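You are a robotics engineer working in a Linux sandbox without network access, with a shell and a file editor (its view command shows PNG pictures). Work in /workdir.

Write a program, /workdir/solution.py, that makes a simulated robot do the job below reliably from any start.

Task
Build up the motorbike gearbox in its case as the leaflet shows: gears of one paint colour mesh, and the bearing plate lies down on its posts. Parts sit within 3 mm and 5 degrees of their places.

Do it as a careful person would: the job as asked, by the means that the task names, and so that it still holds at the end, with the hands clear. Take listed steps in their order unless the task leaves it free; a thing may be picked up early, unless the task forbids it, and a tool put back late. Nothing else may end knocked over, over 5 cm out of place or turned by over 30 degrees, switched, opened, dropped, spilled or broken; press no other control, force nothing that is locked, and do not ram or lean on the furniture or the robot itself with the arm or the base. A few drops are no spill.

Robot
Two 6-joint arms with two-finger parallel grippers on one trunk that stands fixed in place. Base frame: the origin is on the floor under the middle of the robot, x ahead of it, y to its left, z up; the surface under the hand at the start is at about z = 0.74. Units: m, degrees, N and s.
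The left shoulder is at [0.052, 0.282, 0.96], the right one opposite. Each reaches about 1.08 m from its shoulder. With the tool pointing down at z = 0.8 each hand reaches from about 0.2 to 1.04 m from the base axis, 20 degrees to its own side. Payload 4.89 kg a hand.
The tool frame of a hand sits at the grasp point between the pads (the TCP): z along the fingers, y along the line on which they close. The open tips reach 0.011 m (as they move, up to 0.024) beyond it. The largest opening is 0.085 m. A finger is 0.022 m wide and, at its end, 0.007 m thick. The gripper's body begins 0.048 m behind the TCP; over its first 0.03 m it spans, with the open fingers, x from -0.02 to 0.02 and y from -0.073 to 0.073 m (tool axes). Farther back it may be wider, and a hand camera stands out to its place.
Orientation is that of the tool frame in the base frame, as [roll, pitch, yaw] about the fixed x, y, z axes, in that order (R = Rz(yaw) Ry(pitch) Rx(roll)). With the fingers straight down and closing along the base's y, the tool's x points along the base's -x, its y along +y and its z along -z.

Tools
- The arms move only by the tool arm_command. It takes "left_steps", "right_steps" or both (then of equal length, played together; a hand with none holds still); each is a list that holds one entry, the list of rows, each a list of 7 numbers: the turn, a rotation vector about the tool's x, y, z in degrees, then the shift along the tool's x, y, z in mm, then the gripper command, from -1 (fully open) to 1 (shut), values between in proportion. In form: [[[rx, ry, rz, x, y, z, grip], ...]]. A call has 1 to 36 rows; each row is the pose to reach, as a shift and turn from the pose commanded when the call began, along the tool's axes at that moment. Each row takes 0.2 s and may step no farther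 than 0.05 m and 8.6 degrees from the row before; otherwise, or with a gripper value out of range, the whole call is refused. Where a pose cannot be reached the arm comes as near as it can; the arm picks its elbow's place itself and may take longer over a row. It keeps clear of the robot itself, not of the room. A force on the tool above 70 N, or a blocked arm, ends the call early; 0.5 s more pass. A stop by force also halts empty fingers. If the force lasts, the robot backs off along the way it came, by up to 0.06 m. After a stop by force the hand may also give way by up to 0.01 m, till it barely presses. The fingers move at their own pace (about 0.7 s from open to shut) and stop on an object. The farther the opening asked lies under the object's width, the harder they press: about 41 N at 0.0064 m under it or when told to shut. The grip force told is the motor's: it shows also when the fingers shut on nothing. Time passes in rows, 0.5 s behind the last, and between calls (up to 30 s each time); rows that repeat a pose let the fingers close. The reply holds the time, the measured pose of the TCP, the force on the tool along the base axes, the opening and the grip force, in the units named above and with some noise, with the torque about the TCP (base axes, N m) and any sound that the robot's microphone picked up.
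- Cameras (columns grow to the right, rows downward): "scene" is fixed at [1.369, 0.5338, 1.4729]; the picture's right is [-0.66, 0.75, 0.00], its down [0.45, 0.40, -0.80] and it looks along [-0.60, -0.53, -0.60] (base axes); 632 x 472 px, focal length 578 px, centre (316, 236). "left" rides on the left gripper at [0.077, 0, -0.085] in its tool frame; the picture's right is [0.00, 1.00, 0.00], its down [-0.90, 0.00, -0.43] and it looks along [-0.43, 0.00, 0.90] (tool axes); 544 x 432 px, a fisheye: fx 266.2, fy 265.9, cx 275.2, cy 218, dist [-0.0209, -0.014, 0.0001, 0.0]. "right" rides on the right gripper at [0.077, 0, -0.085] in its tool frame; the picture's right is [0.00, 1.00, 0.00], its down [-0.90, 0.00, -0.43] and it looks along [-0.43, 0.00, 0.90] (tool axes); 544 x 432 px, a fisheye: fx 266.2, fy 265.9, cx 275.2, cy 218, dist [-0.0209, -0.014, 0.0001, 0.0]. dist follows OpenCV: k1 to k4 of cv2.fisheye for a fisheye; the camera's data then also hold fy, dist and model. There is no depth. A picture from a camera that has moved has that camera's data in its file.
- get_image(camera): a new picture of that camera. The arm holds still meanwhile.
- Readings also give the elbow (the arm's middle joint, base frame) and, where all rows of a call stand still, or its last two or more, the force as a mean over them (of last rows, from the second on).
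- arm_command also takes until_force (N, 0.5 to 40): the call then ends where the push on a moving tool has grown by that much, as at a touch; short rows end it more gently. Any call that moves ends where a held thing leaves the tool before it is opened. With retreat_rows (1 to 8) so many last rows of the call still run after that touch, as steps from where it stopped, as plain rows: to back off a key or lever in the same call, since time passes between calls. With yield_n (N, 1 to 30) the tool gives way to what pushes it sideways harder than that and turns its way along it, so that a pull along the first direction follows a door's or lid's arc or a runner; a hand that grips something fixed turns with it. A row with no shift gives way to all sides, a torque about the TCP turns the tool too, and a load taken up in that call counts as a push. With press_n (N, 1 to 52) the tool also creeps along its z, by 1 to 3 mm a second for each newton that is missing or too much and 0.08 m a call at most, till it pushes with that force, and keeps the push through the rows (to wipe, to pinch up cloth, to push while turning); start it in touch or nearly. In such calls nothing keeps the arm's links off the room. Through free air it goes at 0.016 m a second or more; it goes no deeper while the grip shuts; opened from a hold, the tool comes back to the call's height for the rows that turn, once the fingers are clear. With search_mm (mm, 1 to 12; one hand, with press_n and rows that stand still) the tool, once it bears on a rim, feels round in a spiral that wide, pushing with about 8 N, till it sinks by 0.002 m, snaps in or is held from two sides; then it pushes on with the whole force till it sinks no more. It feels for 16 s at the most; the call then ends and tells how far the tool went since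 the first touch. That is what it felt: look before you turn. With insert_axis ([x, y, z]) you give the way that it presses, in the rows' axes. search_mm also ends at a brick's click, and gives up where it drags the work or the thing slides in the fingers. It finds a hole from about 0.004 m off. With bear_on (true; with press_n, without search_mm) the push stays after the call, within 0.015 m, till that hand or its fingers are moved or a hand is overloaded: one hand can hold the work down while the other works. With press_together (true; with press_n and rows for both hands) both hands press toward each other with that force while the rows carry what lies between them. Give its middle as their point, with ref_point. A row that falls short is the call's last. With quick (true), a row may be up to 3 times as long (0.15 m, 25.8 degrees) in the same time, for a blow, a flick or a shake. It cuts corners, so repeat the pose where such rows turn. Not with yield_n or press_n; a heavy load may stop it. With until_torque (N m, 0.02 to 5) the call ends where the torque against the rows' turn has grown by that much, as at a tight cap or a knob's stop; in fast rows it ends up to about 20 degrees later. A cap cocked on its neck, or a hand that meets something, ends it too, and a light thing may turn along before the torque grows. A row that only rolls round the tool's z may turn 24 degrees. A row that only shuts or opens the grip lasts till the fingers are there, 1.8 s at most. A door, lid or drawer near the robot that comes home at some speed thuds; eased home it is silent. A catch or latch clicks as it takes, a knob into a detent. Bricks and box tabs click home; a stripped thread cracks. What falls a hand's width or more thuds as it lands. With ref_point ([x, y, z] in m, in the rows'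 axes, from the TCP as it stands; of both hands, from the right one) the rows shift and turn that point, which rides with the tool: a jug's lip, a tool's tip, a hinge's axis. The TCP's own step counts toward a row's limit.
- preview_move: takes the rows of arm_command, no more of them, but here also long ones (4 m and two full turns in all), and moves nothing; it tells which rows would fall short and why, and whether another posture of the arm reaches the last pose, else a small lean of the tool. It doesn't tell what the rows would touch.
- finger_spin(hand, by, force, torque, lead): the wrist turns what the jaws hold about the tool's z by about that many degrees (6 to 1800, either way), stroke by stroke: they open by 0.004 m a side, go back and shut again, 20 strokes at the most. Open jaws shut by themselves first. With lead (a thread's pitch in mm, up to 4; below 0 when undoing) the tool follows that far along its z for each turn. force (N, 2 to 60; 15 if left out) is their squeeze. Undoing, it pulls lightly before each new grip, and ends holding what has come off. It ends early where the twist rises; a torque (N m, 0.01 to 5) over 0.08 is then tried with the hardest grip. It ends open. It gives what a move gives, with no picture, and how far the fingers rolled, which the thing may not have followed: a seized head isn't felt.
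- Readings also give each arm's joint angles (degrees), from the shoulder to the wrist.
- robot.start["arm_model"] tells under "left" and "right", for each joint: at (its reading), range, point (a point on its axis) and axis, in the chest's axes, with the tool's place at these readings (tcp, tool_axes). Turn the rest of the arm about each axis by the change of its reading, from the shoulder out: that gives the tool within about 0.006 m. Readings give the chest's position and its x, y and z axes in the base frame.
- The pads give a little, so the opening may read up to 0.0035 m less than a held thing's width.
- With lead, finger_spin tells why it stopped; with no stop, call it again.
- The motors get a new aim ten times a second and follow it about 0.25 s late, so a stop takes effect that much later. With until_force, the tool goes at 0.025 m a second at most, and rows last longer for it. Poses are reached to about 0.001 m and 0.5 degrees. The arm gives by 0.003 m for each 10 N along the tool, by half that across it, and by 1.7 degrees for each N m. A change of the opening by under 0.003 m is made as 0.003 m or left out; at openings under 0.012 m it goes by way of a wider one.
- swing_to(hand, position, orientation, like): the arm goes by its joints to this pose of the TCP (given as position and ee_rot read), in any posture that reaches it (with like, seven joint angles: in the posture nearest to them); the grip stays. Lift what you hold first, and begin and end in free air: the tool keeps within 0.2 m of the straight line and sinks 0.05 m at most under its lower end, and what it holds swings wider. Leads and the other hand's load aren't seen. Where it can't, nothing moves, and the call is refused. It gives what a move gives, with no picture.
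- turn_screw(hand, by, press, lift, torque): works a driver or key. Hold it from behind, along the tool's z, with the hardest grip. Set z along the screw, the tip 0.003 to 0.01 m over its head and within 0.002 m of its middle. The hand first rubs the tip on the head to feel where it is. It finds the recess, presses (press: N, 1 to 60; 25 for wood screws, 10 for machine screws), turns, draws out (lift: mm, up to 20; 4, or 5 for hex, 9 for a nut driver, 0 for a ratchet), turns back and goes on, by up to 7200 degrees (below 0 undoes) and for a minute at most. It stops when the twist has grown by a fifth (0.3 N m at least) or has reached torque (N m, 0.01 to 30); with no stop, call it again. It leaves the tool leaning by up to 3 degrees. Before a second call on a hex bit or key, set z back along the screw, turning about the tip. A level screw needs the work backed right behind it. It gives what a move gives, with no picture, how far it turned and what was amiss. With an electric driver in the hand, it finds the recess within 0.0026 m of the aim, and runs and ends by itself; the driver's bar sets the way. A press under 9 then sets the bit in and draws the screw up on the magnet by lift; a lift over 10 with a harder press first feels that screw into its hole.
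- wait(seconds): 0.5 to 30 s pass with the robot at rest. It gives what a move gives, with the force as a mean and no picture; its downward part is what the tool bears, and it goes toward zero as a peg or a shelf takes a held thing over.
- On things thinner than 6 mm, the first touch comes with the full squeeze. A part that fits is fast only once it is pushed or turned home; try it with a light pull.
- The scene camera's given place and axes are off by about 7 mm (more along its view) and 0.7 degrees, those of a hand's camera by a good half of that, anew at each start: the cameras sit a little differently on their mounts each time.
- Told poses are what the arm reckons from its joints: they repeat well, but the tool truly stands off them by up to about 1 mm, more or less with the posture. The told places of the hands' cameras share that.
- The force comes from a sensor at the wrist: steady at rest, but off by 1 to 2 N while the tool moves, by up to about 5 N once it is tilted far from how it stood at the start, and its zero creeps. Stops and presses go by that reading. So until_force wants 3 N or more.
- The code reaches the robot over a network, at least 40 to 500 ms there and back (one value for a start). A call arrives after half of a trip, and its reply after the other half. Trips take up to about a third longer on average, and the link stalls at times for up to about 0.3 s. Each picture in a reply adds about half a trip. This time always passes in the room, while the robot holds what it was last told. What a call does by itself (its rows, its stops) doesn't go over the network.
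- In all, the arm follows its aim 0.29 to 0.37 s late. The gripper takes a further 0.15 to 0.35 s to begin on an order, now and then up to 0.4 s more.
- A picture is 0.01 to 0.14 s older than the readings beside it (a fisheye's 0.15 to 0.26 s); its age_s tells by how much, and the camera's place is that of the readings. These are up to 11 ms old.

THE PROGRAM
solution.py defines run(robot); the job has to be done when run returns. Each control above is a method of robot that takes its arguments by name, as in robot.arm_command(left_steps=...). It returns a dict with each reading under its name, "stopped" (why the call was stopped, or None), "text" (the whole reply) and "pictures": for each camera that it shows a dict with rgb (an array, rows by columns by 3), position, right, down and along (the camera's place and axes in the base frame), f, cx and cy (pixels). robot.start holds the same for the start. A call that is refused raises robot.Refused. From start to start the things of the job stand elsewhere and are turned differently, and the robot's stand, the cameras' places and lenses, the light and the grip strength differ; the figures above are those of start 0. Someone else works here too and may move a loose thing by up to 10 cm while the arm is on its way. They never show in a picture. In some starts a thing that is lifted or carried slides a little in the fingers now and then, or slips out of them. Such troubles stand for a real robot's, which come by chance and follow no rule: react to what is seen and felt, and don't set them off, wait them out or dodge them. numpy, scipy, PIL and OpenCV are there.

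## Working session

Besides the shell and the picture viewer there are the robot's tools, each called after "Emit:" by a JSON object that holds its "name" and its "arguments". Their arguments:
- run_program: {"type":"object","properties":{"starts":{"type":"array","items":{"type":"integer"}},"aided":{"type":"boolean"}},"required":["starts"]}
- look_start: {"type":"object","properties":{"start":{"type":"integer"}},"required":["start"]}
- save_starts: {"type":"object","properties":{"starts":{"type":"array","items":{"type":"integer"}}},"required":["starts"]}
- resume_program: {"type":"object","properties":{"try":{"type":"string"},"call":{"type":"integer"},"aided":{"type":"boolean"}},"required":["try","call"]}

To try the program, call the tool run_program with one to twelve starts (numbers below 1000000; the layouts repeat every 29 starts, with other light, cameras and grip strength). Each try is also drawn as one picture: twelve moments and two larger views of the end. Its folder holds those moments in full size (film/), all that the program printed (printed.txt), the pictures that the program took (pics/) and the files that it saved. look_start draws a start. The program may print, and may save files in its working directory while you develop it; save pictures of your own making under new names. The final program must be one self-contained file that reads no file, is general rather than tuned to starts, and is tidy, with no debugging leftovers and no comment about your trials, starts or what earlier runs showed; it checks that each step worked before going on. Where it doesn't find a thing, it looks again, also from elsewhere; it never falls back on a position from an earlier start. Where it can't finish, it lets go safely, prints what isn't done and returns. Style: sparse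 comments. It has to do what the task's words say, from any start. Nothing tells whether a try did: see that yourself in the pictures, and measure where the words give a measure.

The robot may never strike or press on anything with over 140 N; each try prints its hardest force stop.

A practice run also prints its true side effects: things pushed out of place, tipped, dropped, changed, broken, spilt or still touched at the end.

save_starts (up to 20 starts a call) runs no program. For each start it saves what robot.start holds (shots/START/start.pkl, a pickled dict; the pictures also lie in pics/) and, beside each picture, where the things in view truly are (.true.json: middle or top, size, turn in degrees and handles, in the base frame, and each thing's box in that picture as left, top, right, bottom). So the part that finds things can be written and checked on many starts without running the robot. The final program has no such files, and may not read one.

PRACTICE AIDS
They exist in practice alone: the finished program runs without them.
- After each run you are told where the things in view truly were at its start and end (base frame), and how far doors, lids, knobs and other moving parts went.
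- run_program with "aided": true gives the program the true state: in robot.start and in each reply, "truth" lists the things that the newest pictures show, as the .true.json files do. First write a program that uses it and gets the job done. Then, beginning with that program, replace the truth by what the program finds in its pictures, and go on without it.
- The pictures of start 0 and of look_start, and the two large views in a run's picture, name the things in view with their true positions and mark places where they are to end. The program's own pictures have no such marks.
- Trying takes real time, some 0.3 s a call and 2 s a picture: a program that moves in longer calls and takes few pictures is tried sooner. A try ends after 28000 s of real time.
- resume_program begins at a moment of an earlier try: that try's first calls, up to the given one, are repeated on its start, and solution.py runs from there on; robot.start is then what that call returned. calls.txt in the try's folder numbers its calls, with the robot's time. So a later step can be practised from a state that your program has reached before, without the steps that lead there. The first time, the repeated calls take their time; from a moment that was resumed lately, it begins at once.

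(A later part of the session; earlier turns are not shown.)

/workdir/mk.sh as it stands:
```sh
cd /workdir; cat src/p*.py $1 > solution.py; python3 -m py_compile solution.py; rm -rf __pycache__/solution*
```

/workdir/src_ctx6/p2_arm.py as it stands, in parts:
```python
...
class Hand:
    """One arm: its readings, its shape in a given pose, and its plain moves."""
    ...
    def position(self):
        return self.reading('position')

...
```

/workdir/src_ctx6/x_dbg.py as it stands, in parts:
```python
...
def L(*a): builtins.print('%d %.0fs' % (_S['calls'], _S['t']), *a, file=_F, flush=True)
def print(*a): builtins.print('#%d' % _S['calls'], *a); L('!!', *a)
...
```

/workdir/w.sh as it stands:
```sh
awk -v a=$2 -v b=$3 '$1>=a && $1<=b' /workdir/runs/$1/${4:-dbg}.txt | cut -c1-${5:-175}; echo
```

Emit:
{"name": "run_program", "arguments": {"starts": [107,108,109,110,111,113,114], "aided": true}}

```text
start 107: the program ran to its end; ended at 985 s after 502 calls; force stops 0; side effects: none; picture: runs/035_start107/film.png
truly, at the start (base frame, m): input shaft middle [0.702, 0.057, 0.795], turned 88.0 degrees; output shaft middle [0.757, 0.055, 0.795], turned 88.0 degrees; selector drum middle [0.63, 0.001, 0.789], turned -25.0 degrees; first input gear middle [0.884, -0.115, 0.746], turned -3.0 degrees; first output gear middle [0.664, -0.107, 0.746], turned 118.0 degrees; second input gear middle [0.939, -0.151, 0.746], turned 83.0 degrees; second output gear middle [0.641, -0.203, 0.746], turned 25.0 degrees; third input gear middle [0.714, -0.305, 0.746], turned 51.0 degrees; third output gear middle [0.948, -0.076, 0.746], turned 8.0 degrees; fourth input gear middle [0.873, -0.344, 0.746], turned -84.0 degrees; fourth output gear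 middle [0.609, -0.327, 0.746], turned 6.0 degrees; thrust collar middle [0.961, -0.243, 0.745], turned 72.0 degrees; case dowel middle [0.65, 0.074, 0.753], turned 111.0 degrees; thrust collar middle [0.684, -0.018, 0.745], turned -1.0 degrees; case dowel middle [0.636, 0.18, 0.753], turned 122.0 degrees; bearing plate middle [0.864, 0.142, 0.745], turned -7.0 degrees
truly, at the end (base frame, m): input shaft middle [0.787, -0.121, 0.801], turned 13.0 degrees; output shaft middle [0.787, -0.08, 0.801], turned 86.0 degrees; selector drum middle [0.786, -0.167, 0.801], turned -26.0 degrees; first input gear middle [0.786, -0.121, 0.783], turned -74.0 degrees; first output gear middle [0.787, -0.08, 0.783], turned 149.0 degrees; second input gear middle [0.786, -0.121, 0.794], turned 137.0 degrees; second output gear middle [0.787, -0.08, 0.795], turned 28.0 degrees; third input gear middle [0.786, -0.121, 0.806], turned 50.0 degrees; third output gear middle [0.787, -0.08, 0.806], turned 63.0 degrees; fourth input gear middle [0.786, -0.121, 0.818], turned -104.0 degrees; fourth output gear middle [0.787, -0.08, 0.818], turned 48.0 degrees; thrust collar middle [0.787, -0.08, 0.829], turned 34.0 degrees; case dowel middle [0.788, -0.031, 0.837], turned 74.0 degrees; case dowel middle [0.785, -0.199, 0.837], turned 123.0 degrees; bearing plate middle [0.787, -0.115, 0.841], turned 89.0 degrees; hub leaflet middle [0.49, -0.697, 0.873], turned 89.0 degrees
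#270 Trying again: the fingers did not get the blue input gear.
#373 Trying again: the thrust collar slipped out of the fingers.
#502 The gearbox is built up.

start 108: the program ran to its end; ended at 1059 s after 498 calls; force stops 0; side effects: none; picture: runs/035_start108/film.png
truly, at the start (base frame, m): input shaft middle [0.746, 0.017, 0.795], turned 86.0 degrees; output shaft middle [0.801, 0.013, 0.795], turned 86.0 degrees; selector drum middle [0.932, -0.155, 0.789], turned -60.0 degrees; first input gear middle [0.912, -0.277, 0.746], turned -90.0 degrees; first output gear middle [0.731, -0.389, 0.746], turned 65.0 degrees; second input gear middle [0.924, -0.42, 0.746], turned 29.0 degrees; second output gear middle [0.591, -0.446, 0.746], turned 54.0 degrees; third input gear middle [0.634, -0.178, 0.746], turned 162.0 degrees; third output gear middle [1.012, -0.33, 0.746], turned 54.0 degrees; fourth input gear middle [0.681, -0.253, 0.746], turned 26.0 degrees; fourth output gear middle [0.878, -0.346, 0.746], turned 170.0 degrees; thrust collar middle [0.766, -0.319, 0.745], turned -119.0 degrees; case dowel middle [0.907, 0.117, 0.753], turned -62.0 degrees; thrust collar middle [0.712, -0.098, 0.745], turned -11.0 degrees; case dowel middle [1.05, -0.031, 0.753], turned -4.0 degrees; bearing plate middle [0.782, 0.204, 0.745], turned 179.0 degrees
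truly, at the end (base frame, m): selector drum middle [0.791, -0.204, 0.801], turned 28.0 degrees; first input gear middle [0.793, -0.158, 0.783], turned -92.0 degrees; first output gear middle [0.794, -0.117, 0.783], turned 62.0 degrees; second input gear middle [0.793, -0.158, 0.794], turned 27.0 degrees; second output gear middle [0.794, -0.117, 0.795], turned 142.0 degrees; third input gear middle [0.793, -0.158, 0.806], turned 110.0 degrees; third output gear middle [0.794, -0.117, 0.806], turned 148.0 degrees; fourth input gear middle [0.792, -0.158, 0.818], turned 67.0 degrees; fourth output gear middle [0.794, -0.117, 0.818], turned 169.0 degrees; bearing plate middle [0.792, -0.152, 0.841], turned 88.0 degrees; hub leaflet middle [0.482, -0.727, 0.873], turned 88.0 degrees; blue mailer front wall middle [0.458, 0.495, 0.741], turned to 0.0 degrees (shut 90.0, open 0.0); blue mailer middle [0.543, 0.492, 0.741], turned -92.0 degrees; blue mailer right front ear middle [0.455, 0.38, 0.741], turned to -0.0 degrees (shut 90.0, open 0.0)
truly, parts that move: blue mailer front wall turns from 90 (shut) to 0 (open) degrees: 0 at the start, 0 to 0 on the way, 0 at the end; blue mailer right front ear turns from 90 (shut) to 0 (open) degrees: -0 at the start, -0 to -0 on the way, -0 at the end
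#498 The gearbox is built up.

start 109: the program ran to its end; ended at 870 s after 447 calls; force stops 0; side effects: none; picture: runs/035_start109/film.png
truly, at the start (base frame, m): input shaft middle [0.633, 0.117, 0.795], turned 94.0 degrees; output shaft middle [0.688, 0.121, 0.795], turned 94.0 degrees; selector drum middle [0.563, 0.087, 0.789], turned -164.0 degrees; first input gear middle [0.964, -0.141, 0.746], turned -12.0 degrees; first output gear middle [0.763, -0.258, 0.746], turned 115.0 degrees; second input gear middle [0.865, -0.326, 0.746], turned 178.0 degrees; second output gear middle [0.622, -0.155, 0.746], turned 80.0 degrees; third input gear middle [0.868, -0.15, 0.746], turned -90.0 degrees; third output gear middle [0.61, -0.075, 0.746], turned 29.0 degrees; fourth input gear middle [0.867, 0.064, 0.746], turned -101.0 degrees; fourth output gear middle [0.648, -0.328, 0.746], turned -152.0 degrees; thrust collar middle [0.583, 0.006, 0.745], turned 31.0 degrees; case dowel middle [0.764, 0.232, 0.753], turned -17.0 degrees; thrust collar middle [0.824, 0.188, 0.745], turned 5.0 degrees; case dowel middle [0.917, -0.061, 0.753], turned 133.0 degrees; bearing plate middle [0.598, 0.264, 0.745], turned 77.0 degrees
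truly, at the end (base frame, m): selector drum middle [0.737, -0.101, 0.801], turned -160.0 degrees; first input gear middle [0.734, -0.054, 0.783], turned 83.0 degrees; first output gear middle [0.732, -0.013, 0.783], turned 119.0 degrees; second input gear middle [0.734, -0.054, 0.794], turned -178.0 degrees; second output gear middle [0.732, -0.013, 0.795], turned 116.0 degrees; third input gear middle [0.734, -0.055, 0.806], turned -86.0 degrees; third output gear middle [0.731, -0.014, 0.806], turned 33.0 degrees; fourth input gear middle [0.734, -0.055, 0.818], turned 3.0 degrees; fourth output gear middle [0.731, -0.014, 0.818], turned -38.0 degrees; case dowel middle [0.739, -0.133, 0.837], turned -144.0 degrees; bearing plate middle [0.733, -0.049, 0.841], turned 93.0 degrees; hub leaflet middle [0.483, -0.652, 0.873], turned 94.0 degrees; blue mailer middle [0.42, 0.566, 0.741], turned -86.0 degrees; blue mailer front wall middle [0.335, 0.561, 0.741], turned to 0.0 degrees (shut 90.0, open 0.0); blue mailer back wall middle [0.505, 0.572, 0.741], turned to -0.0 degrees (shut 90.0, open 0.0); blue mailer right outer wall middle [0.428, 0.444, 0.741], turned to -0.0 degrees (shut 90.0, open 0.0)
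truly, parts that move: blue mailer front wall turns from 90 (shut) to 0 (open) degrees: 0 at the start, 0 to 0 on the way, 0 at the end; blue mailer back wall turns from 90 (shut) to 0 (open) degrees: -0 at the start, -0 to -0 on the way, -0 at the end; blue mailer right outer wall turns from 90 (shut) to 0 (open) degrees: -0 at the start, -0 to -0 on the way, -0 at the end
#447 The gearbox is built up.

start 110: the program ran to its end; ended at 961 s after 471 calls; force stops 0; side effects: none; picture: runs/035_start110/film.png
truly, at the start (base frame, m): input shaft middle [0.648, 0.216, 0.795], turned 92.0 degrees; output shaft middle [0.703, 0.218, 0.795], turned 92.0 degrees; selector drum middle [0.842, -0.074, 0.789], turned -150.0 degrees; first input gear middle [0.551, -0.178, 0.746], turned 63.0 degrees; first output gear middle [0.589, 0.05, 0.746], turned 1.0 degrees; second input gear middle [1.011, -0.172, 0.746], turned 135.0 degrees; second output gear middle [0.661, -0.093, 0.746], turned 164.0 degrees; third input gear middle [0.575, -0.051, 0.746], turned -39.0 degrees; third output gear middle [0.861, -0.176, 0.746], turned 0.0 degrees; fourth input gear middle [0.581, 0.143, 0.746], turned 155.0 degrees; fourth output gear middle [0.746, -0.122, 0.746], turned 76.0 degrees; thrust collar middle [0.646, -0.016, 0.745], turned 30.0 degrees; case dowel middle [0.921, 0.084, 0.753], turned -165.0 degrees; thrust collar middle [0.87, -0.006, 0.745], turned 129.0 degrees; case dowel middle [0.678, 0.425, 0.753], turned -110.0 degrees; bearing plate middle [0.812, 0.307, 0.745], turned 12.0 degrees
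truly, at the end (base frame, m): input shaft middle [0.727, 0.06, 0.801], turned -171.0 degrees; selector drum middle [0.729, 0.013, 0.801], turned -58.0 degrees; first input gear middle [0.728, 0.06, 0.783], turned 64.0 degrees; first output gear middle [0.727, 0.1, 0.783], turned 5.0 degrees; second input gear middle [0.727, 0.06, 0.794], turned 29.0 degrees; second output gear middle [0.726, 0.101, 0.795], turned 168.0 degrees; third input gear middle [0.728, 0.06, 0.806], turned -37.0 degrees; third output gear middle [0.727, 0.101, 0.806], turned 2.0 degrees; fourth input gear middle [0.727, 0.059, 0.818], turned 159.0 degrees; fourth output gear middle [0.727, 0.1, 0.818], turned 79.0 degrees; case dowel middle [0.73, -0.019, 0.837], turned -54.0 degrees; thrust collar middle [0.727, 0.1, 0.829], turned 126.0 degrees; bearing plate middle [0.727, 0.065, 0.841], turned 92.0 degrees; hub leaflet middle [0.456, -0.529, 0.873], turned 92.0 degrees; blue mailer right outer wall middle [0.438, 0.569, 0.741], turned to -0.0 degrees (shut 90.0, open 0.0); blue mailer right wall top middle [0.439, 0.536, 0.741], turned to 0.0 degrees (shut 90.0, open 0.0)
truly, parts that move: blue mailer right outer wall turns from 90 (shut) to 0 (open) degrees: -0 at the start, -0 to -0 on the way, -0 at the end; blue mailer right wall top turns from 90 (shut) to 0 (open) degrees: 0 at the start, 0 to 0 on the way, 0 at the end
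#203 Trying again: the yellow input gear slipped out of the fingers.
#471 The gearbox is built up.

start 111: the program ran to its end; ended at 802 s after 407 calls; force stops 0; side effects: none; picture: runs/035_start111/film.png
truly, at the start (base frame, m): input shaft middle [0.77, -0.047, 0.795], turned -92.0 degrees; output shaft middle [0.715, -0.045, 0.795], turned -92.0 degrees; selector drum middle [0.483, 0.004, 0.789], turned -174.0 degrees; first input gear middle [0.323, 0.24, 0.746], turned 86.0 degrees; first output gear middle [0.575, 0.271, 0.746], turned 170.0 degrees; second input gear middle [0.518, 0.062, 0.746], turned -84.0 degrees; second output gear middle [0.577, 0.118, 0.746], turned -7.0 degrees; third input gear middle [0.763, 0.338, 0.746], turned -101.0 degrees; third output gear middle [0.679, 0.318, 0.746], turned 0.0 degrees; fourth input gear middle [0.485, 0.218, 0.746], turned 91.0 degrees; fourth output gear middle [0.401, 0.298, 0.746], turned -171.0 degrees; thrust collar middle [0.631, -0.176, 0.745], turned 58.0 degrees; case dowel middle [0.787, 0.124, 0.753], turned -69.0 degrees; thrust collar middle [0.804, 0.173, 0.745], turned -86.0 degrees; case dowel middle [0.669, 0.257, 0.753], turned 104.0 degrees; bearing plate middle [0.789, -0.208, 0.745], turned 122.0 degrees
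truly, at the end (base frame, m): input shaft middle [0.679, 0.122, 0.801], turned 23.0 degrees; selector drum middle [0.674, 0.168, 0.801], turned -179.0 degrees; first input gear middle [0.679, 0.122, 0.783], turned 81.0 degrees; first output gear middle [0.683, 0.081, 0.783], turned 166.0 degrees; second input gear middle [0.679, 0.122, 0.794], turned -86.0 degrees; second output gear middle [0.682, 0.081, 0.795], turned -81.0 degrees; third input gear middle [0.679, 0.122, 0.806], turned -105.0 degrees; third output gear middle [0.683, 0.081, 0.806], turned -85.0 degrees; fourth input gear middle [0.679, 0.123, 0.818], turned 86.0 degrees; fourth output gear middle [0.682, 0.081, 0.818], turned -175.0 degrees; case dowel middle [0.687, 0.033, 0.837], turned -73.0 degrees; case dowel middle [0.671, 0.2, 0.837], turned 103.0 degrees; bearing plate middle [0.679, 0.116, 0.841], turned -85.0 degrees; mailer leaflet middle [0.635, -0.625, 0.873], turned 95.0 degrees; sprocket nut middle [0.518, 0.497, 0.745], turned -175.0 degrees; sprocket nut middle [0.565, 0.527, 0.745], turned -175.0 degrees
#407 The gearbox is built up.

start 113: the program ran to its end; ended at 1101 s after 518 calls; force stops 0; side effects: none; picture: runs/035_start113/film.png
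truly, at the start (base frame, m): input shaft middle [0.776, -0.052, 0.795], turned -93.0 degrees; output shaft middle [0.721, -0.049, 0.795], turned -93.0 degrees; selector drum middle [0.872, -0.127, 0.789], turned -159.0 degrees; first input gear middle [0.474, 0.15, 0.746], turned -153.0 degrees; first output gear middle [0.472, 0.333, 0.746], turned 5.0 degrees; second input gear middle [0.765, 0.322, 0.746], turned 80.0 degrees; second output gear middle [0.847, 0.289, 0.746], turned -89.0 degrees; third input gear middle [0.794, 0.019, 0.746], turned -6.0 degrees; third output gear middle [0.639, 0.302, 0.746], turned -55.0 degrees; fourth input gear middle [0.806, 0.083, 0.746], turned 168.0 degrees; fourth output gear middle [0.83, 0.173, 0.746], turned 129.0 degrees; thrust collar middle [0.567, 0.034, 0.745], turned 153.0 degrees; case dowel middle [0.774, 0.166, 0.753], turned -175.0 degrees; thrust collar middle [0.571, 0.136, 0.745], turned 43.0 degrees; case dowel middle [0.751, 0.059, 0.759], turned -54.0 degrees; bearing plate middle [0.659, -0.187, 0.745], turned 65.0 degrees
truly, at the end (base frame, m): selector drum middle [0.697, 0.174, 0.801], turned -163.0 degrees; first input gear middle [0.695, 0.128, 0.783], turned -156.0 degrees; first output gear middle [0.693, 0.087, 0.783], turned 1.0 degrees; second input gear middle [0.695, 0.128, 0.794], turned 76.0 degrees; second output gear middle [0.693, 0.087, 0.795], turned -179.0 degrees; third input gear middle [0.695, 0.128, 0.806], turned 50.0 degrees; third output gear middle [0.693, 0.087, 0.806], turned -59.0 degrees; fourth input gear middle [0.695, 0.128, 0.818], turned -147.0 degrees; fourth output gear middle [0.693, 0.087, 0.818], turned 126.0 degrees; thrust collar middle [0.693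, 0.086, 0.829], turned 153.0 degrees; case dowel middle [0.699, 0.206, 0.837], turned 97.0 degrees; bearing plate middle [0.695, 0.122, 0.841], turned -93.0 degrees; mailer leaflet middle [0.541, -0.605, 0.873], turned 87.0 degrees; sprocket nut middle [0.594, 0.574, 0.745], turned 177.0 degrees; sprocket nut middle [0.591, 0.522, 0.745], turned 177.0 degrees; sprocket nut middle [0.588, 0.47, 0.745], turned 177.0 degrees
#239 Trying again: the blue input gear slipped out of the fingers.
#518 The gearbox is built up.

start 114: the program ran to its end; ended at 1177 s after 584 calls; force stops 0; side effects: none; picture: runs/035_start114/film.png
truly, at the start (base frame, m): input shaft middle [0.625, 0.165, 0.795], turned 91.0 degrees; output shaft middle [0.68, 0.166, 0.795], turned 91.0 degrees; selector drum middle [0.604, 0.079, 0.789], turned -26.0 degrees; first input gear middle [0.859, 0.025, 0.746], turned -93.0 degrees; first output gear middle [0.678, -0.236, 0.746], turned -66.0 degrees; second input gear middle [0.582, -0.119, 0.746], turned 43.0 degrees; second output gear middle [0.494, -0.245, 0.746], turned 110.0 degrees; third input gear middle [0.583, -0.011, 0.746], turned -109.0 degrees; third output gear middle [0.99, -0.135, 0.746], turned 3.0 degrees; fourth input gear middle [0.588, -0.222, 0.746], turned -32.0 degrees; fourth output gear middle [0.827, -0.197, 0.746], turned -77.0 degrees; thrust collar middle [1.012, -0.238, 0.745], turned 54.0 degrees; case dowel middle [0.874, -0.024, 0.753], turned -116.0 degrees; thrust collar middle [0.839, -0.101, 0.745], turned -100.0 degrees; case dowel middle [0.812, -0.032, 0.753], turned -18.0 degrees; bearing plate middle [0.671, 0.303, 0.745], turned -131.0 degrees
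truly, at the end (base frame, m): output shaft middle [0.71, 0.026, 0.801], turned 94.0 degrees; selector drum middle [0.713, -0.061, 0.801], turned -24.0 degrees; first input gear middle [0.711, -0.015, 0.783], turned 4.0 degrees; first output gear middle [0.71, 0.026, 0.783], turned -64.0 degrees; second input gear middle [0.711, -0.015, 0.794], turned 34.0 degrees; second output gear middle [0.71, 0.027, 0.795], turned 50.0 degrees; third input gear middle [0.711, -0.015, 0.806], turned -106.0 degrees; third output gear middle [0.71, 0.026, 0.806], turned 60.0 degrees; fourth input gear middle [0.711, -0.015, 0.818], turned -30.0 degrees; fourth output gear middle [0.71, 0.026, 0.818], turned -75.0 degrees; thrust collar middle [0.709, 0.026, 0.829], turned 90.0 degrees; case dowel middle [0.708, 0.075, 0.837], turned -11.0 degrees; bearing plate middle [0.711, -0.008, 0.841], turned 92.0 degrees; hub leaflet middle [0.442, -0.604, 0.873], turned 92.0 degrees; blue mailer middle [0.416, 0.616, 0.741], turned -88.0 degrees; blue mailer right outer wall middle [0.42, 0.493, 0.741], turned to -0.0 degrees (shut 90.0, open 0.0)
truly, parts that move: blue mailer right outer wall turns from 90 (shut) to 0 (open) degrees: -0 at the start, -0 to -0 on the way, -0 at the end
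#297 Trying again: the fingers did not get the yellow input gear.
#584 The gearbox is built up.
```

```bash
cd /workdir; python3 -c "
import cv2;I=cv2.imread('runs/035_start114/film.png');print(I.shape)"; cat src/x_drop.py | head -20
```

```text
(1000, 1280, 3)

_CAP = 1000
def _snap(s, tag):
    a = _S['calls']
    for hand, pose, _ in sorted(s.round, key=lambda r: r[0] is not s.hand):
        s.go(hand, pose)
        if hand.grip > -1: hand.set_gap(OPEN)
        hand.look()
    L('SNAP', a, tag)
def _build(s):
    views = s.survey(); s.measure_case(views); s.take_stock(sum(views.values(), []))
    for k in (DRUM, 1, 0): s.find(s.parts[k])
    s.rack_block = s.rack()
    rng = np.random.default_rng(int(s.case.middle[0] * 1e6))
    plan = min(_PLAN, key=lambda q: apart(q[0], s.parts[0].centre))
    for p in s.parts[:plan[1]]: s.persist(s.fit, p)
    _snap(s, 'ref %d' % plan[1])
    for k in plan[2]:
        p = s.parts[k]
        try:
```

View /workdir/runs/035_start114/film.png

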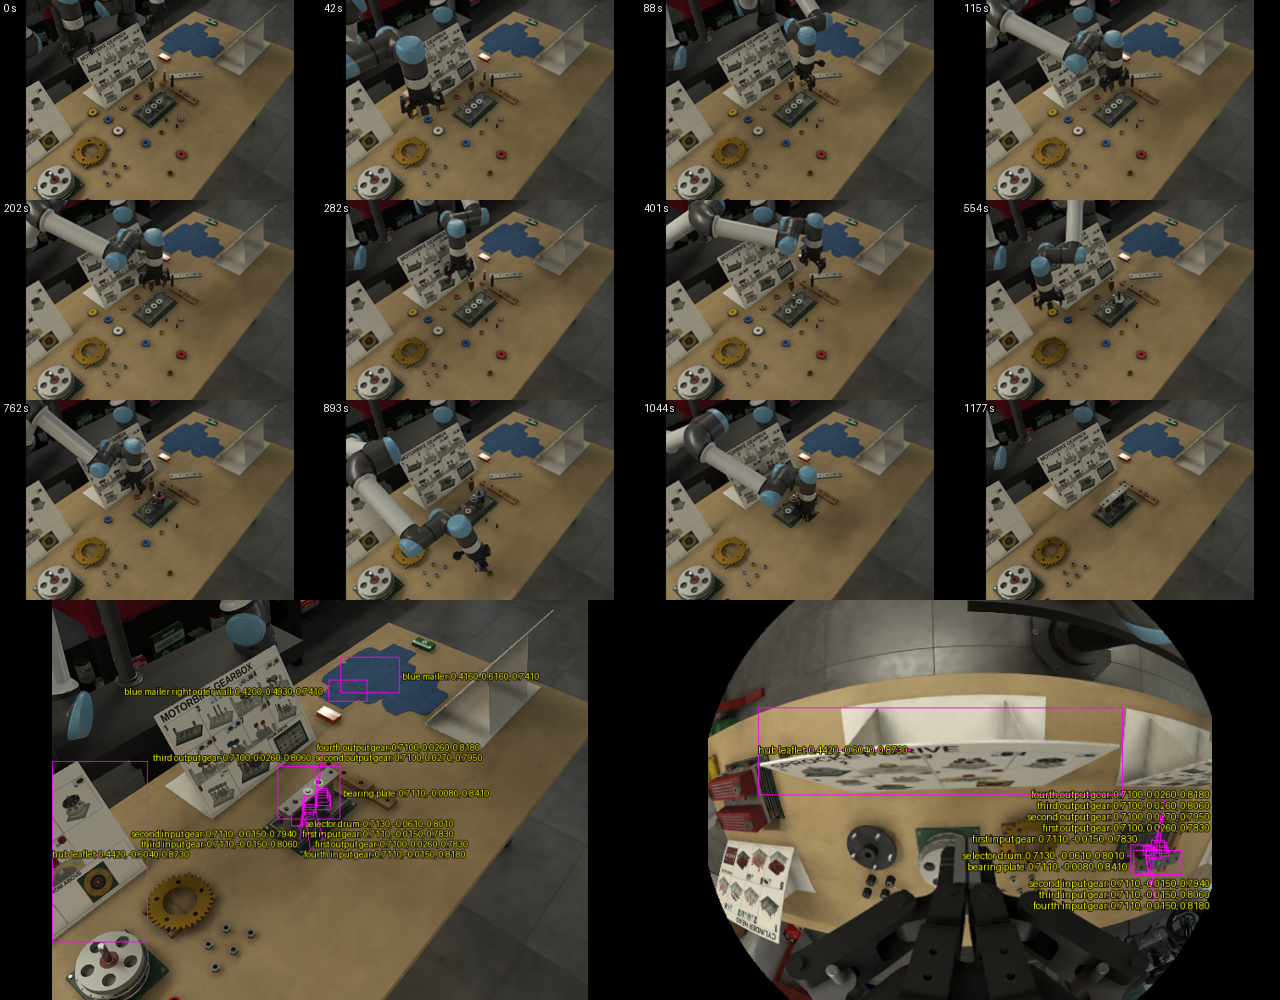

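```bash
cd /workdir && cat > src/x_drop2.py <<'E'

_CAP = 1700
_send = Hand.send; _D = dict(n={}, rng=None)
def _dsend(s, rows, **o):
    _D['rng'] = _D['rng'] or np.random.default_rng(int(s.position[0] * 1e7) + int(_t.time()))
    r = _D['rng']; h = s.hold
    if h and not o and not h.part.askew and np.linalg.norm(rows[-1][3:5]) > 40 and not _D['n'].get(h.part) and r.random() < .5:
        _D['n'][h.part] = 1; k = max(2, int(np.ceil(len(rows) * r.uniform(.3, 1.0))))
        g = float(np.clip(1 - (h.gap + .012) / .0425, -1, 1)); s.grip = g
        rows = rows[:k - 1] + [rows[k - 1][:6] + [g]] * 4
        L('DROP', h.part.name)
    return _send(s, rows, **o)
Hand.send = _dsend
E
sh mk.sh "src/x_dbg.py src/x_drop2.py"
```

```text
(no output)
```

Emit:
{"name": "run_program", "arguments": {"starts": [117,122,125,129,136,140], "aided": true}}

```text
start 117: the program ran to its end; ended at 1239 s after 554 calls; force stops 0; side effects: gb dowel1 on the floor; picture: runs/036_start117/film.png
truly, at the start (base frame, m): input shaft middle [0.783, -0.182, 0.795], turned -79.0 degrees; output shaft middle [0.729, -0.192, 0.795], turned -79.0 degrees; selector drum middle [0.75, -0.328, 0.789], turned 114.0 degrees; first input gear middle [0.501, -0.102, 0.746], turned 35.0 degrees; first output gear middle [0.563, 0.152, 0.746], turned 174.0 degrees; second input gear middle [0.536, -0.039, 0.746], turned -58.0 degrees; second output gear middle [0.879, 0.022, 0.746], turned 42.0 degrees; third input gear middle [0.868, 0.276, 0.746], turned 128.0 degrees; third output gear middle [0.614, -0.057, 0.746], turned -164.0 degrees; fourth input gear middle [0.74, 0.25, 0.746], turned -44.0 degrees; fourth output gear middle [0.527, 0.262, 0.746], turned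 34.0 degrees; thrust collar middle [0.863, -0.177, 0.745], turned -70.0 degrees; case dowel middle [0.558, -0.291, 0.753], turned -124.0 degrees; thrust collar middle [0.872, -0.051, 0.745], turned 146.0 degrees; case dowel middle [0.619, 0.044, 0.753], turned -25.0 degrees; bearing plate middle [0.781, -0.265, 0.745], turned 6.0 degrees
truly, at the end (base frame, m): input shaft middle [0.742, -0.011, 0.801], turned -144.0 degrees; output shaft middle [0.746, -0.052, 0.801], turned -162.0 degrees; selector drum middle [0.75, -0.328, 0.789], turned 114.0 degrees; first input gear middle [0.742, -0.011, 0.783], turned -113.0 degrees; first output gear middle [0.746, -0.052, 0.783], turned -137.0 degrees; second input gear middle [0.536, -0.039, 0.746], turned -58.0 degrees; second output gear middle [0.746, -0.052, 0.795], turned 27.0 degrees; third input gear middle [0.868, 0.276, 0.746], turned 128.0 degrees; third output gear middle [0.613, -0.056, 0.746], turned -165.0 degrees; fourth input gear middle [0.74, 0.25, 0.746], turned -44.0 degrees; fourth output gear middle [0.527, 0.262, 0.746], turned 34.0 degrees; thrust collar middle [0.863, -0.177, 0.745], turned -70.0 degrees; case dowel middle [0.558, -0.291, 0.753], turned -124.0 degrees; thrust collar middle [0.872, -0.051, 0.745], turned 146.0 degrees; bearing plate middle [0.781, -0.265, 0.745], turned 6.0 degrees; distance sleeve middle [0.56, 0.589, 0.745], turned -84.0 degrees
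#87 Trying again: the input shaft slipped out of the fingers.
#278 Trying again: the white output gear slipped out of the fingers.
#316 Trying again: the white input gear slipped out of the fingers.
#353 Trying again: the yellow output gear slipped out of the fingers.
#553 Stopped: the yellow output gear was not found.
#554 Not fitted: yellow output gear, yellow input gear, red output gear, red input gear, blue input gear, blue output gear, thrust collar, thrust collar, case dowel, case dowel, selector drum, bearing plate.

start 122: the program ran to its end; ended at 1944 s after 800 calls; force stops 0; side effects: none; picture: runs/036_start122/film.png
truly, at the start (base frame, m): input shaft middle [0.632, 0.097, 0.795], turned 91.0 degrees; output shaft middle [0.687, 0.098, 0.795], turned 91.0 degrees; selector drum middle [0.579, 0.026, 0.789], turned -154.0 degrees; first input gear middle [0.948, -0.153, 0.746], turned 136.0 degrees; first output gear middle [0.766, -0.337, 0.746], turned -78.0 degrees; second input gear middle [0.871, -0.161, 0.746], turned 143.0 degrees; second output gear middle [0.58, -0.222, 0.746], turned 77.0 degrees; third input gear middle [0.643, -0.324, 0.746], turned -43.0 degrees; third output gear middle [0.892, -0.232, 0.746], turned -66.0 degrees; fourth input gear middle [0.605, -0.136, 0.746], turned 21.0 degrees; fourth output gear middle [0.988, -0.248, 0.746], turned 8.0 degrees; thrust collar middle [0.789, -0.248, 0.745], turned 35.0 degrees; case dowel middle [0.691, 0.153, 0.753], turned -161.0 degrees; thrust collar middle [0.856, -0.033, 0.745], turned 107.0 degrees; case dowel middle [0.63, -0.036, 0.753], turned -42.0 degrees; bearing plate middle [0.628, 0.25, 0.745], turned 88.0 degrees
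truly, at the end (base frame, m): input shaft middle [0.689, -0.047, 0.76], turned -179.0 degrees; output shaft middle [0.687, 0.098, 0.795], turned 91.0 degrees; selector drum middle [0.579, 0.026, 0.789], turned -154.0 degrees; first input gear middle [0.948, -0.153, 0.746], turned 136.0 degrees; first output gear middle [0.766, -0.337, 0.746], turned -78.0 degrees; second input gear middle [0.871, -0.161, 0.746], turned 143.0 degrees; second output gear middle [0.58, -0.222, 0.746], turned 77.0 degrees; third input gear middle [0.643, -0.324, 0.746], turned -43.0 degrees; third output gear middle [0.892, -0.232, 0.746], turned -66.0 degrees; fourth input gear middle [0.605, -0.136, 0.746], turned 21.0 degrees; fourth output gear middle [0.988, -0.248, 0.746], turned 8.0 degrees; thrust collar middle [0.789, -0.248, 0.745], turned 35.0 degrees; case dowel middle [0.691, 0.153, 0.753], turned -161.0 degrees; thrust collar middle [0.856, -0.033, 0.745], turned 107.0 degrees; case dowel middle [0.63, -0.036, 0.753], turned -42.0 degrees; bearing plate middle [0.628, 0.25, 0.745], turned 88.0 degrees
#87 Trying again: the input shaft slipped out of the fingers.
#153 Trying again: the fingers met something on their way to the input shaft.
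#180 Trying again: the fingers did not get the input shaft.
#194 Trying again: the fingers did not get the input shaft.
#264 Trying again: the fingers met something on their way to the input shaft.
#335 Trying again: the fingers met something on their way to the input shaft.
#426 Trying again: the fingers did not get the input shaft.
#440 Trying again: the fingers did not get the input shaft.
#502 Trying again: the fingers met something on their way to the input shaft.
#572 Trying again: the fingers did not get the input shaft.
#586 Trying again: the fingers did not get the input shaft.
#606 Trying again: the fingers did not get the input shaft.
#675 Trying again: the fingers met something on their way to the input shaft.
#758 Trying again: the fingers did not get the input shaft.
#772 Trying again: the fingers did not get the input shaft.
#799 Trying again: the fingers did not get the input shaft.
#799 Stopped: too many tries with the input shaft.
#800 Not fitted: input shaft, output shaft, white output gear, white input gear, yellow output gear, yellow input gear, red output gear, red input gear, blue input gear, blue output gear, thrust collar, thrust collar, case dowel, case dowel, selector drum, bearing plate.

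start 125: the program ran to its end; ended at 894 s after 379 calls; force stops 0; side effects: none; picture: runs/036_start125/film.png
truly, at the start (base frame, m): input shaft middle [0.767, -0.122, 0.795], turned -99.0 degrees; output shaft middle [0.713, -0.113, 0.795], turned -99.0 degrees; selector drum middle [0.609, 0.077, 0.789], turned 139.0 degrees; first input gear middle [0.614, 0.255, 0.746], turned -30.0 degrees; first output gear middle [0.865, 0.281, 0.746], turned 14.0 degrees; second input gear middle [0.519, 0.253, 0.746], turned 135.0 degrees; second output gear middle [0.833, 0.061, 0.746], turned -161.0 degrees; third input gear middle [0.869, 0.157, 0.746], turned -97.0 degrees; third output gear middle [0.716, 0.275, 0.746], turned 105.0 degrees; fourth input gear middle [0.49, 0.144, 0.746], turned -71.0 degrees; fourth output gear middle [0.732, 0.363, 0.746], turned 91.0 degrees; thrust collar middle [0.514, 0.055, 0.745], turned 117.0 degrees; case dowel middle [0.572, 0.125, 0.753], turned -10.0 degrees; thrust collar middle [0.597, 0.017, 0.745], turned 37.0 degrees; case dowel middle [0.811, 0.159, 0.753], turned -76.0 degrees; bearing plate middle [0.652, -0.256, 0.745], turned -168.0 degrees
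truly, at the end (base frame, m): input shaft middle [0.718, 0.105, 0.801], turned 100.0 degrees; output shaft middle [0.716, 0.064, 0.801], turned 77.0 degrees; selector drum middle [0.609, 0.077, 0.789], turned 139.0 degrees; first input gear middle [0.696, 0.129, 0.758], turned -72.0 degrees; first output gear middle [0.716, 0.064, 0.783], turned -77.0 degrees; second input gear middle [0.519, 0.253, 0.746], turned 135.0 degrees; second output gear middle [0.833, 0.061, 0.746], turned -161.0 degrees; third input gear middle [0.869, 0.157, 0.746], turned -97.0 degrees; third output gear middle [0.716, 0.275, 0.746], turned 105.0 degrees; fourth input gear middle [0.49, 0.144, 0.746], turned -71.0 degrees; fourth output gear middle [0.732, 0.363, 0.746], turned 91.0 degrees; thrust collar middle [0.514, 0.055, 0.745], turned 117.0 degrees; case dowel middle [0.572, 0.125, 0.753], turned -10.0 degrees; thrust collar middle [0.597, 0.017, 0.745], turned 37.0 degrees; case dowel middle [0.811, 0.159, 0.753], turned -76.0 degrees; bearing plate middle [0.652, -0.256, 0.745], turned -168.0 degrees
#87 Trying again: the input shaft slipped out of the fingers.
#177 Trying again: the white input gear slipped out of the fingers.
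#378 Stopped: the white input gear was not found.
#379 Not fitted: white input gear, yellow output gear, yellow input gear, red output gear, red input gear, blue input gear, blue output gear, thrust collar, thrust collar, case dowel, case dowel, selector drum, bearing plate.

start 129: the program ran to its end; ended at 2700 s after 1234 calls; force stops 0; side effects: none; picture: runs/036_start129/film.png
truly, at the start (base frame, m): input shaft middle [0.868, -0.216, 0.795], turned -95.0 degrees; output shaft middle [0.813, -0.212, 0.795], turned -95.0 degrees; selector drum middle [0.83, -0.293, 0.789], turned -102.0 degrees; first input gear middle [0.532, 0.089, 0.746], turned -60.0 degrees; first output gear middle [0.852, 0.121, 0.746], turned 69.0 degrees; second input gear middle [0.652, 0.23, 0.746], turned 178.0 degrees; second output gear middle [0.738, 0.21, 0.746], turned -116.0 degrees; third input gear middle [0.641, 0.126, 0.746], turned -166.0 degrees; third output gear middle [0.63, -0.069, 0.746], turned 80.0 degrees; fourth input gear middle [0.895, -0.049, 0.746], turned 31.0 degrees; fourth output gear middle [0.545, 0.175, 0.746], turned -52.0 degrees; thrust collar middle [0.622, 0.019, 0.745], turned 143.0 degrees; case dowel middle [0.637, 0.069, 0.753], turned -44.0 degrees; thrust collar middle [0.585, 0.101, 0.745], turned -18.0 degrees; case dowel middle [0.706, -0.099, 0.759], turned -40.0 degrees; bearing plate middle [0.521, -0.112, 0.745], turned 102.0 degrees
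truly, at the end (base frame, m): input shaft middle [0.762, -0.017, 0.801], turned 82.0 degrees; output shaft middle [0.766, -0.058, 0.801], turned -103.0 degrees; selector drum middle [0.83, -0.293, 0.789], turned -102.0 degrees; first input gear middle [0.73, -0.015, 0.758], turned 28.0 degrees; first output gear middle [0.766, -0.058, 0.783], turned 75.0 degrees; second input gear middle [0.652, 0.23, 0.746], turned 178.0 degrees; second output gear middle [0.738, 0.21, 0.746], turned -116.0 degrees; third input gear middle [0.641, 0.126, 0.746], turned -166.0 degrees; third output gear middle [0.63, -0.069, 0.746], turned 80.0 degrees; fourth input gear middle [0.896, -0.048, 0.746], turned 34.0 degrees; fourth output gear middle [0.545, 0.175, 0.746], turned -52.0 degrees; thrust collar middle [0.622, 0.019, 0.745], turned 143.0 degrees; case dowel middle [0.637, 0.069, 0.753], turned -44.0 degrees; thrust collar middle [0.585, 0.101, 0.745], turned -18.0 degrees; case dowel middle [0.559, 0.036, 0.745], turned -11.0 degrees; bearing plate middle [0.521, -0.112, 0.745], turned 102.0 degrees
#87 Trying again: the input shaft slipped out of the fingers.
#195 Trying again: the output shaft slipped out of the fingers.
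#304 Trying again: the white input gear slipped out of the fingers.
#1228 Stopped: too many tries with the white input gear.
#1234 Not fitted: white input gear, yellow output gear, yellow input gear, red output gear, red input gear, blue input gear, blue output gear, thrust collar, thrust collar, case dowel, case dowel, selector drum, bearing plate.

start 136: the program ran to its end; ended at 2603 s after 1171 calls; force stops 0; side effects: none; picture: runs/036_start136/film.png
truly, at the start (base frame, m): input shaft middle [0.702, 0.057, 0.795], turned 88.0 degrees; output shaft middle [0.757, 0.055, 0.795], turned 88.0 degrees; selector drum middle [0.63, 0.001, 0.789], turned -25.0 degrees; first input gear middle [0.884, -0.115, 0.746], turned -3.0 degrees; first output gear middle [0.664, -0.107, 0.746], turned 118.0 degrees; second input gear middle [0.939, -0.151, 0.746], turned 83.0 degrees; second output gear middle [0.641, -0.203, 0.746], turned 25.0 degrees; third input gear middle [0.714, -0.305, 0.746], turned 51.0 degrees; third output gear middle [0.948, -0.076, 0.746], turned 8.0 degrees; fourth input gear middle [0.873, -0.344, 0.746], turned -84.0 degrees; fourth output gear middle [0.609, -0.327, 0.746], turned 6.0 degrees; thrust collar middle [0.961, -0.243, 0.745], turned 72.0 degrees; case dowel middle [0.65, 0.074, 0.753], turned 111.0 degrees; thrust collar middle [0.684, -0.018, 0.745], turned -1.0 degrees; case dowel middle [0.636, 0.18, 0.753], turned 122.0 degrees; bearing plate middle [0.864, 0.142, 0.745], turned -7.0 degrees
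truly, at the end (base frame, m): input shaft middle [0.786, -0.121, 0.801], turned -145.0 degrees; output shaft middle [0.787, -0.08, 0.801], turned 95.0 degrees; selector drum middle [0.63, 0.001, 0.789], turned -25.0 degrees; first input gear middle [0.786, -0.121, 0.783], turned -74.0 degrees; first output gear middle [0.787, -0.079, 0.783], turned -166.0 degrees; second input gear middle [0.786, -0.121, 0.795], turned 0.0 degrees; second output gear middle [0.787, -0.079, 0.795], turned 27.0 degrees; third input gear middle [0.755, -0.19, 0.764], turned -37.0 degrees; third output gear middle [0.787, -0.08, 0.806], turned -32.0 degrees; fourth input gear middle [0.873, -0.344, 0.746], turned -84.0 degrees; fourth output gear middle [0.609, -0.327, 0.746], turned 6.0 degrees; thrust collar middle [0.961, -0.243, 0.745], turned 72.0 degrees; case dowel middle [0.65, 0.074, 0.753], turned 111.0 degrees; thrust collar middle [0.684, -0.018, 0.745], turned -1.0 degrees; case dowel middle [0.636, 0.18, 0.753], turned 122.0 degrees; bearing plate middle [0.864, 0.142, 0.745], turned -7.0 degrees
#118 Trying again: the input shaft does not go in.
#119 Trying again: the input shaft slipped out of the fingers.
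#213 Trying again: the white output gear slipped out of the fingers.
#340 Trying again: the yellow input gear slipped out of the fingers.
#387 Trying again: the fingers did not get the red output gear.
#422 Trying again: the red output gear slipped out of the fingers.
#457 Trying again: the red input gear slipped out of the fingers.
#513 Trying again: the red input gear slipped out of the fingers.
#571 Trying again: the fingers did not get the red input gear.
#627 Trying again: the fingers did not get the red input gear.
#683 Trying again: the fingers did not get the red input gear.
#739 Trying again: the fingers did not get the red input gear.
#795 Trying again: the fingers did not get the red input gear.
#848 Trying again: the fingers met something on their way to the red input gear.
#903 Trying again: the fingers did not get the red input gear.
#956 Trying again: the fingers met something on their way to the red input gear.
#1169 Stopped: the red input gear was not found.
#1171 Not fitted: red input gear, blue input gear, blue output gear, thrust collar, thrust collar, case dowel, case dowel, selector drum, bearing plate.

start 140: the program ran to its end; ended at 2041 s after 883 calls; force stops 0; side effects: none; picture: runs/036_start140/film.png
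truly, at the start (base frame, m): input shaft middle [0.77, -0.047, 0.795], turned -92.0 degrees; output shaft middle [0.715, -0.045, 0.795], turned -92.0 degrees; selector drum middle [0.483, 0.004, 0.789], turned -174.0 degrees; first input gear middle [0.323, 0.24, 0.746], turned 86.0 degrees; first output gear middle [0.575, 0.271, 0.746], turned 170.0 degrees; second input gear middle [0.518, 0.062, 0.746], turned -84.0 degrees; second output gear middle [0.577, 0.118, 0.746], turned -7.0 degrees; third input gear middle [0.763, 0.338, 0.746], turned -101.0 degrees; third output gear middle [0.679, 0.318, 0.746], turned 0.0 degrees; fourth input gear middle [0.485, 0.218, 0.746], turned 91.0 degrees; fourth output gear middle [0.401, 0.298, 0.746], turned -171.0 degrees; thrust collar middle [0.631, -0.176, 0.745], turned 58.0 degrees; case dowel middle [0.787, 0.124, 0.753], turned -69.0 degrees; thrust collar middle [0.804, 0.173, 0.745], turned -86.0 degrees; case dowel middle [0.669, 0.257, 0.753], turned 104.0 degrees; bearing plate middle [0.789, -0.208, 0.745], turned 122.0 degrees
truly, at the end (base frame, m): input shaft middle [0.679, 0.122, 0.801], turned 38.0 degrees; output shaft middle [0.682, 0.081, 0.801], turned -96.0 degrees; selector drum middle [0.483, 0.004, 0.789], turned -174.0 degrees; first input gear middle [0.679, 0.122, 0.783], turned 3.0 degrees; first output gear middle [0.683, 0.081, 0.783], turned -47.0 degrees; second input gear middle [0.679, 0.122, 0.795], turned -88.0 degrees; second output gear middle [0.682, 0.081, 0.795], turned 53.0 degrees; third input gear middle [0.763, 0.338, 0.746], turned -101.0 degrees; third output gear middle [0.682, 0.082, 0.806], turned -4.0 degrees; fourth input gear middle [0.485, 0.218, 0.746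], turned 91.0 degrees; fourth output gear middle [0.401, 0.298, 0.746], turned -171.0 degrees; thrust collar middle [0.631, -0.176, 0.745], turned 58.0 degrees; case dowel middle [0.787, 0.124, 0.753], turned -69.0 degrees; thrust collar middle [0.804, 0.173, 0.745], turned -86.0 degrees; case dowel middle [0.669, 0.257, 0.753], turned 104.0 degrees; bearing plate middle [0.789, -0.208, 0.745], turned 122.0 degrees
#87 Trying again: the input shaft slipped out of the fingers.
#104 Trying again: the fingers did not get the input shaft.
#118 Trying again: the fingers did not get the input shaft.
#136 Trying again: the fingers did not get the input shaft.
#150 Trying again: the fingers did not get the input shaft.
#219 Trying again: the fingers did not get the input shaft.
#232 Trying again: the fingers did not get the input shaft.
#316 Trying again: the fingers did not get the input shaft.
#334 Trying again: the fingers did not get the input shaft.
#348 Trying again: the fingers did not get the input shaft.
#505 Trying again: the white output gear slipped out of the fingers.
#619 Trying again: the yellow output gear slipped out of the fingers.
#678 Trying again: the red output gear slipped out of the fingers.
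#881 Stopped: the red output gear was not found.
#883 Not fitted: red output gear, red input gear, blue input gear, blue output gear, thrust collar, thrust collar, case dowel, case dowel, selector drum, bearing plate.
```

```bash
cd /workdir; sh w.sh 036_start117 86 275 dbg 150 | grep -v "{}"; sh w.sh 036_start122 86 440 dbg 150 | grep -v "inspect input shaft 0.[012]"
```

```text
86 192s   took right [ 783.5 -182.1  822.2  160.     0. ] gap 13.6 hold [-0.3  0.  27.2]
86 192s DROP input shaft
87 197s !! Trying again: the input shaft slipped out of the fingers.
99 223s inspect input shaft 0.28 [ 707.3 -118.7  795. ] [0.0, 0.0, 1.0] true[-114.3  251.7  -47. ] tilt 93 yaw 153.0
104 237s inspect input shaft 0.00 [ 742. -193.  789.] [0.0, 0.0, 1.0] true[-149.  326.  -41.] tilt 93 yaw 153.0
111 250s inspect input shaft 0.00 [ 739.  -184.7  795. ] [0.0, 0.0, 1.0] true[-146.   317.7  -47. ] tilt 93 yaw 153.0
156 342s inspect input shaft 0.17 [ 761.2 -123.9  795. ] [-0.07, 0.07, 1.0] true[-168.2  256.9  -47. ] tilt 93 yaw 153.0
156 342s   fit input shaft 0.90 [591.4 132.4 747.7] [0.42, 0.91, 0.04] true[1.6 0.6 0.3] tilt 93 yaw 153.0
156 342s   fit input shaft 0.90 [591.6 132.4 748.1] [0.41, 0.91, 0.03] true[ 1.4  0.6 -0.1] tilt 93 yaw 153.0
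156 342s   fit input shaft 0.90 [591.8 132.8 748. ] [0.42, 0.91, 0.03] true[ 1.2  0.2 -0. ] tilt 93 yaw 153.0
162 371s   took left [583.7 115.  761.3 -84.5   0. ] gap 13.6 hold [17.2  0.  13.4]
166 378s   set down [622.9  88.2 831.5 -89.9   2. ]
171 386s inspect input shaft 0.00 [617.5 106.5 748.1] [0.33, 0.94, 0.0] true[ 4.5 -0.5 -0.1] tilt 92 yaw 178.0
182 414s inspect input shaft 0.00 [706.9 302.  795. ] [0.0, 0.0, 1.0] true[ -84.9 -196.   -47. ] tilt 92 yaw 178.0
189 427s inspect input shaft 0.00 [707.8 305.3 789. ] [0.0, 0.0, 1.0] true[ -85.8 -199.3  -41. ] tilt 92 yaw 178.0
195 440s inspect input shaft 0.52 [622.9 106.3 748.1] [0.03, -1.0, 0.0] true[-0.9 -0.3 -0.1] tilt 92 yaw 178.0
201 456s   took left [623.5  85.8 765.8 -88.5 -55. ] gap 13.6 hold [-3.   0.  26.8]
203 460s   slide [0. 0. 0.] true[-0.3  0.2 -0.6] tilt 3 yaw -142.0
211 473s   lowered [ 0.4 -1.2  7.1  0.1 -0.3]
217 483s   felt -0.1
222 494s inspect output shaft 0.67 [ 729.6 -192.7  795. ] [0.0, 0.0, 1.0] true[-0.6  0.7 -0. ] tilt 0 yaw -79.0
227 504s   took right [ 729.6 -192.7  822.2   -0.     0. ] gap 13.6 hold [ 0.6  0.  27.3]
229 509s   slide [0. 0. 0.] true[-0.1  0.1 -0.2] tilt 1 yaw -164.0
253 541s   lowered [-0.6 -0.3  0.5  0.3  0.1]
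259 550s   felt -0.6
262 555s inspect white output gear 0.00 [563.8 149.5 746. ] [0.0, 0.0, 1.0] true[-37.8   5.5  -0. ] tilt 0 yaw 163.0
272 578s inspect white output gear 0.94 [526.6 154.7 746. ] [0.0, 0.0, 1.0] true[-0.6  0.3 -0. ] tilt 0 yaw 163.0

86 205s   took right [631.5  97.5 822.2 160.    0. ] gap 14.1 hold [-0.2  0.  27.3]
86 205s DROP input shaft
87 208s !! Trying again: the input shaft slipped out of the fingers.
148 345s   fit input shaft 0.42 [688.3 -45.8 759.6] [-0.02, 1.0, 0.04] true[ 0.7 -1.2  0.4] tilt 93 yaw -179.0
148 345s   fit input shaft 0.42 [688.3 -45.8 759.4] [-0.02, 1.0, 0.04] true[ 0.7 -1.2  0.6] tilt 93 yaw -179.0
148 345s   fit input shaft 0.42 [688.4 -45.8 759.6] [-0.02, 1.0, 0.04] true[ 0.6 -1.2  0.4] tilt 93 yaw -179.0
153 380s !! Trying again: the fingers met something on their way to the input shaft.
174 433s inspect input shaft 0.39 [676.9 -26.5 789. ] [0.0, 0.0, 1.0] true[ 12.1 -20.5 -29. ] tilt 93 yaw -179.0
180 445s !! Trying again: the fingers did not get the input shaft.
188 462s inspect input shaft 0.37 [679.8 -32.4 789. ] [0.0, 0.0, 1.0] true[  9.2 -14.6 -29. ] tilt 93 yaw -179.0
194 473s !! Trying again: the fingers did not get the input shaft.
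260 622s   fit input shaft 0.41 [687.9 -46.4 759.1] [-0.02, 1.0, 0.04] true[ 1.1 -0.6  0.9] tilt 93 yaw -179.0
260 622s   fit input shaft 0.41 [688.2 -46.4 759.3] [-0.01, 1.0, 0.05] true[ 0.8 -0.6  0.7] tilt 93 yaw -179.0
260 622s   fit input shaft 0.41 [688.1 -46.4 759.5] [-0.02, 1.0, 0.05] true[ 0.9 -0.6  0.5] tilt 93 yaw -179.0
264 645s !! Trying again: the fingers met something on their way to the input shaft.
331 796s   fit input shaft 0.41 [688.1 -45.4 759.6] [-0.02, 1.0, 0.03] true[ 0.9 -1.6  0.4] tilt 93 yaw -179.0
331 796s   fit input shaft 0.41 [688.3 -45.5 760.2] [-0.02, 1.0, 0.04] true[ 0.7 -1.5 -0.2] tilt 93 yaw -179.0
331 796s   fit input shaft 0.42 [688.4 -45.8 759.6] [-0.02, 1.0, 0.04] true[ 0.6 -1.2  0.4] tilt 93 yaw -179.0
335 821s !! Trying again: the fingers met something on their way to the input shaft.
399 965s   fit input shaft 0.40 [688.6 -45.8 759.5] [-0.02, 1.0, 0.04] true[ 0.4 -1.2  0.5] tilt 93 yaw -179.0
399 965s   fit input shaft 0.40 [688.1 -45.3 759.3] [-0.02, 1.0, 0.04] true[ 0.9 -1.7  0.7] tilt 93 yaw -179.0
399 965s   fit input shaft 0.39 [687.8 -46.  759. ] [-0.02, 1.0, 0.04] true[ 1.2 -1.   1. ] tilt 93 yaw -179.0
420 1032s inspect input shaft 0.38 [668.5 -19.2 789. ] [0.0, 0.0, 1.0] true[ 20.5 -27.8 -29. ] tilt 93 yaw -179.0
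426 1043s !! Trying again: the fingers did not get the input shaft.
434 1060s inspect input shaft 0.38 [671.2 -18.1 789. ] [0.0, 0.0, 1.0] true[ 17.8 -28.9 -29. ] tilt 93 yaw -179.0
440 1072s !! Trying again: the fingers did not get the input shaft.
```

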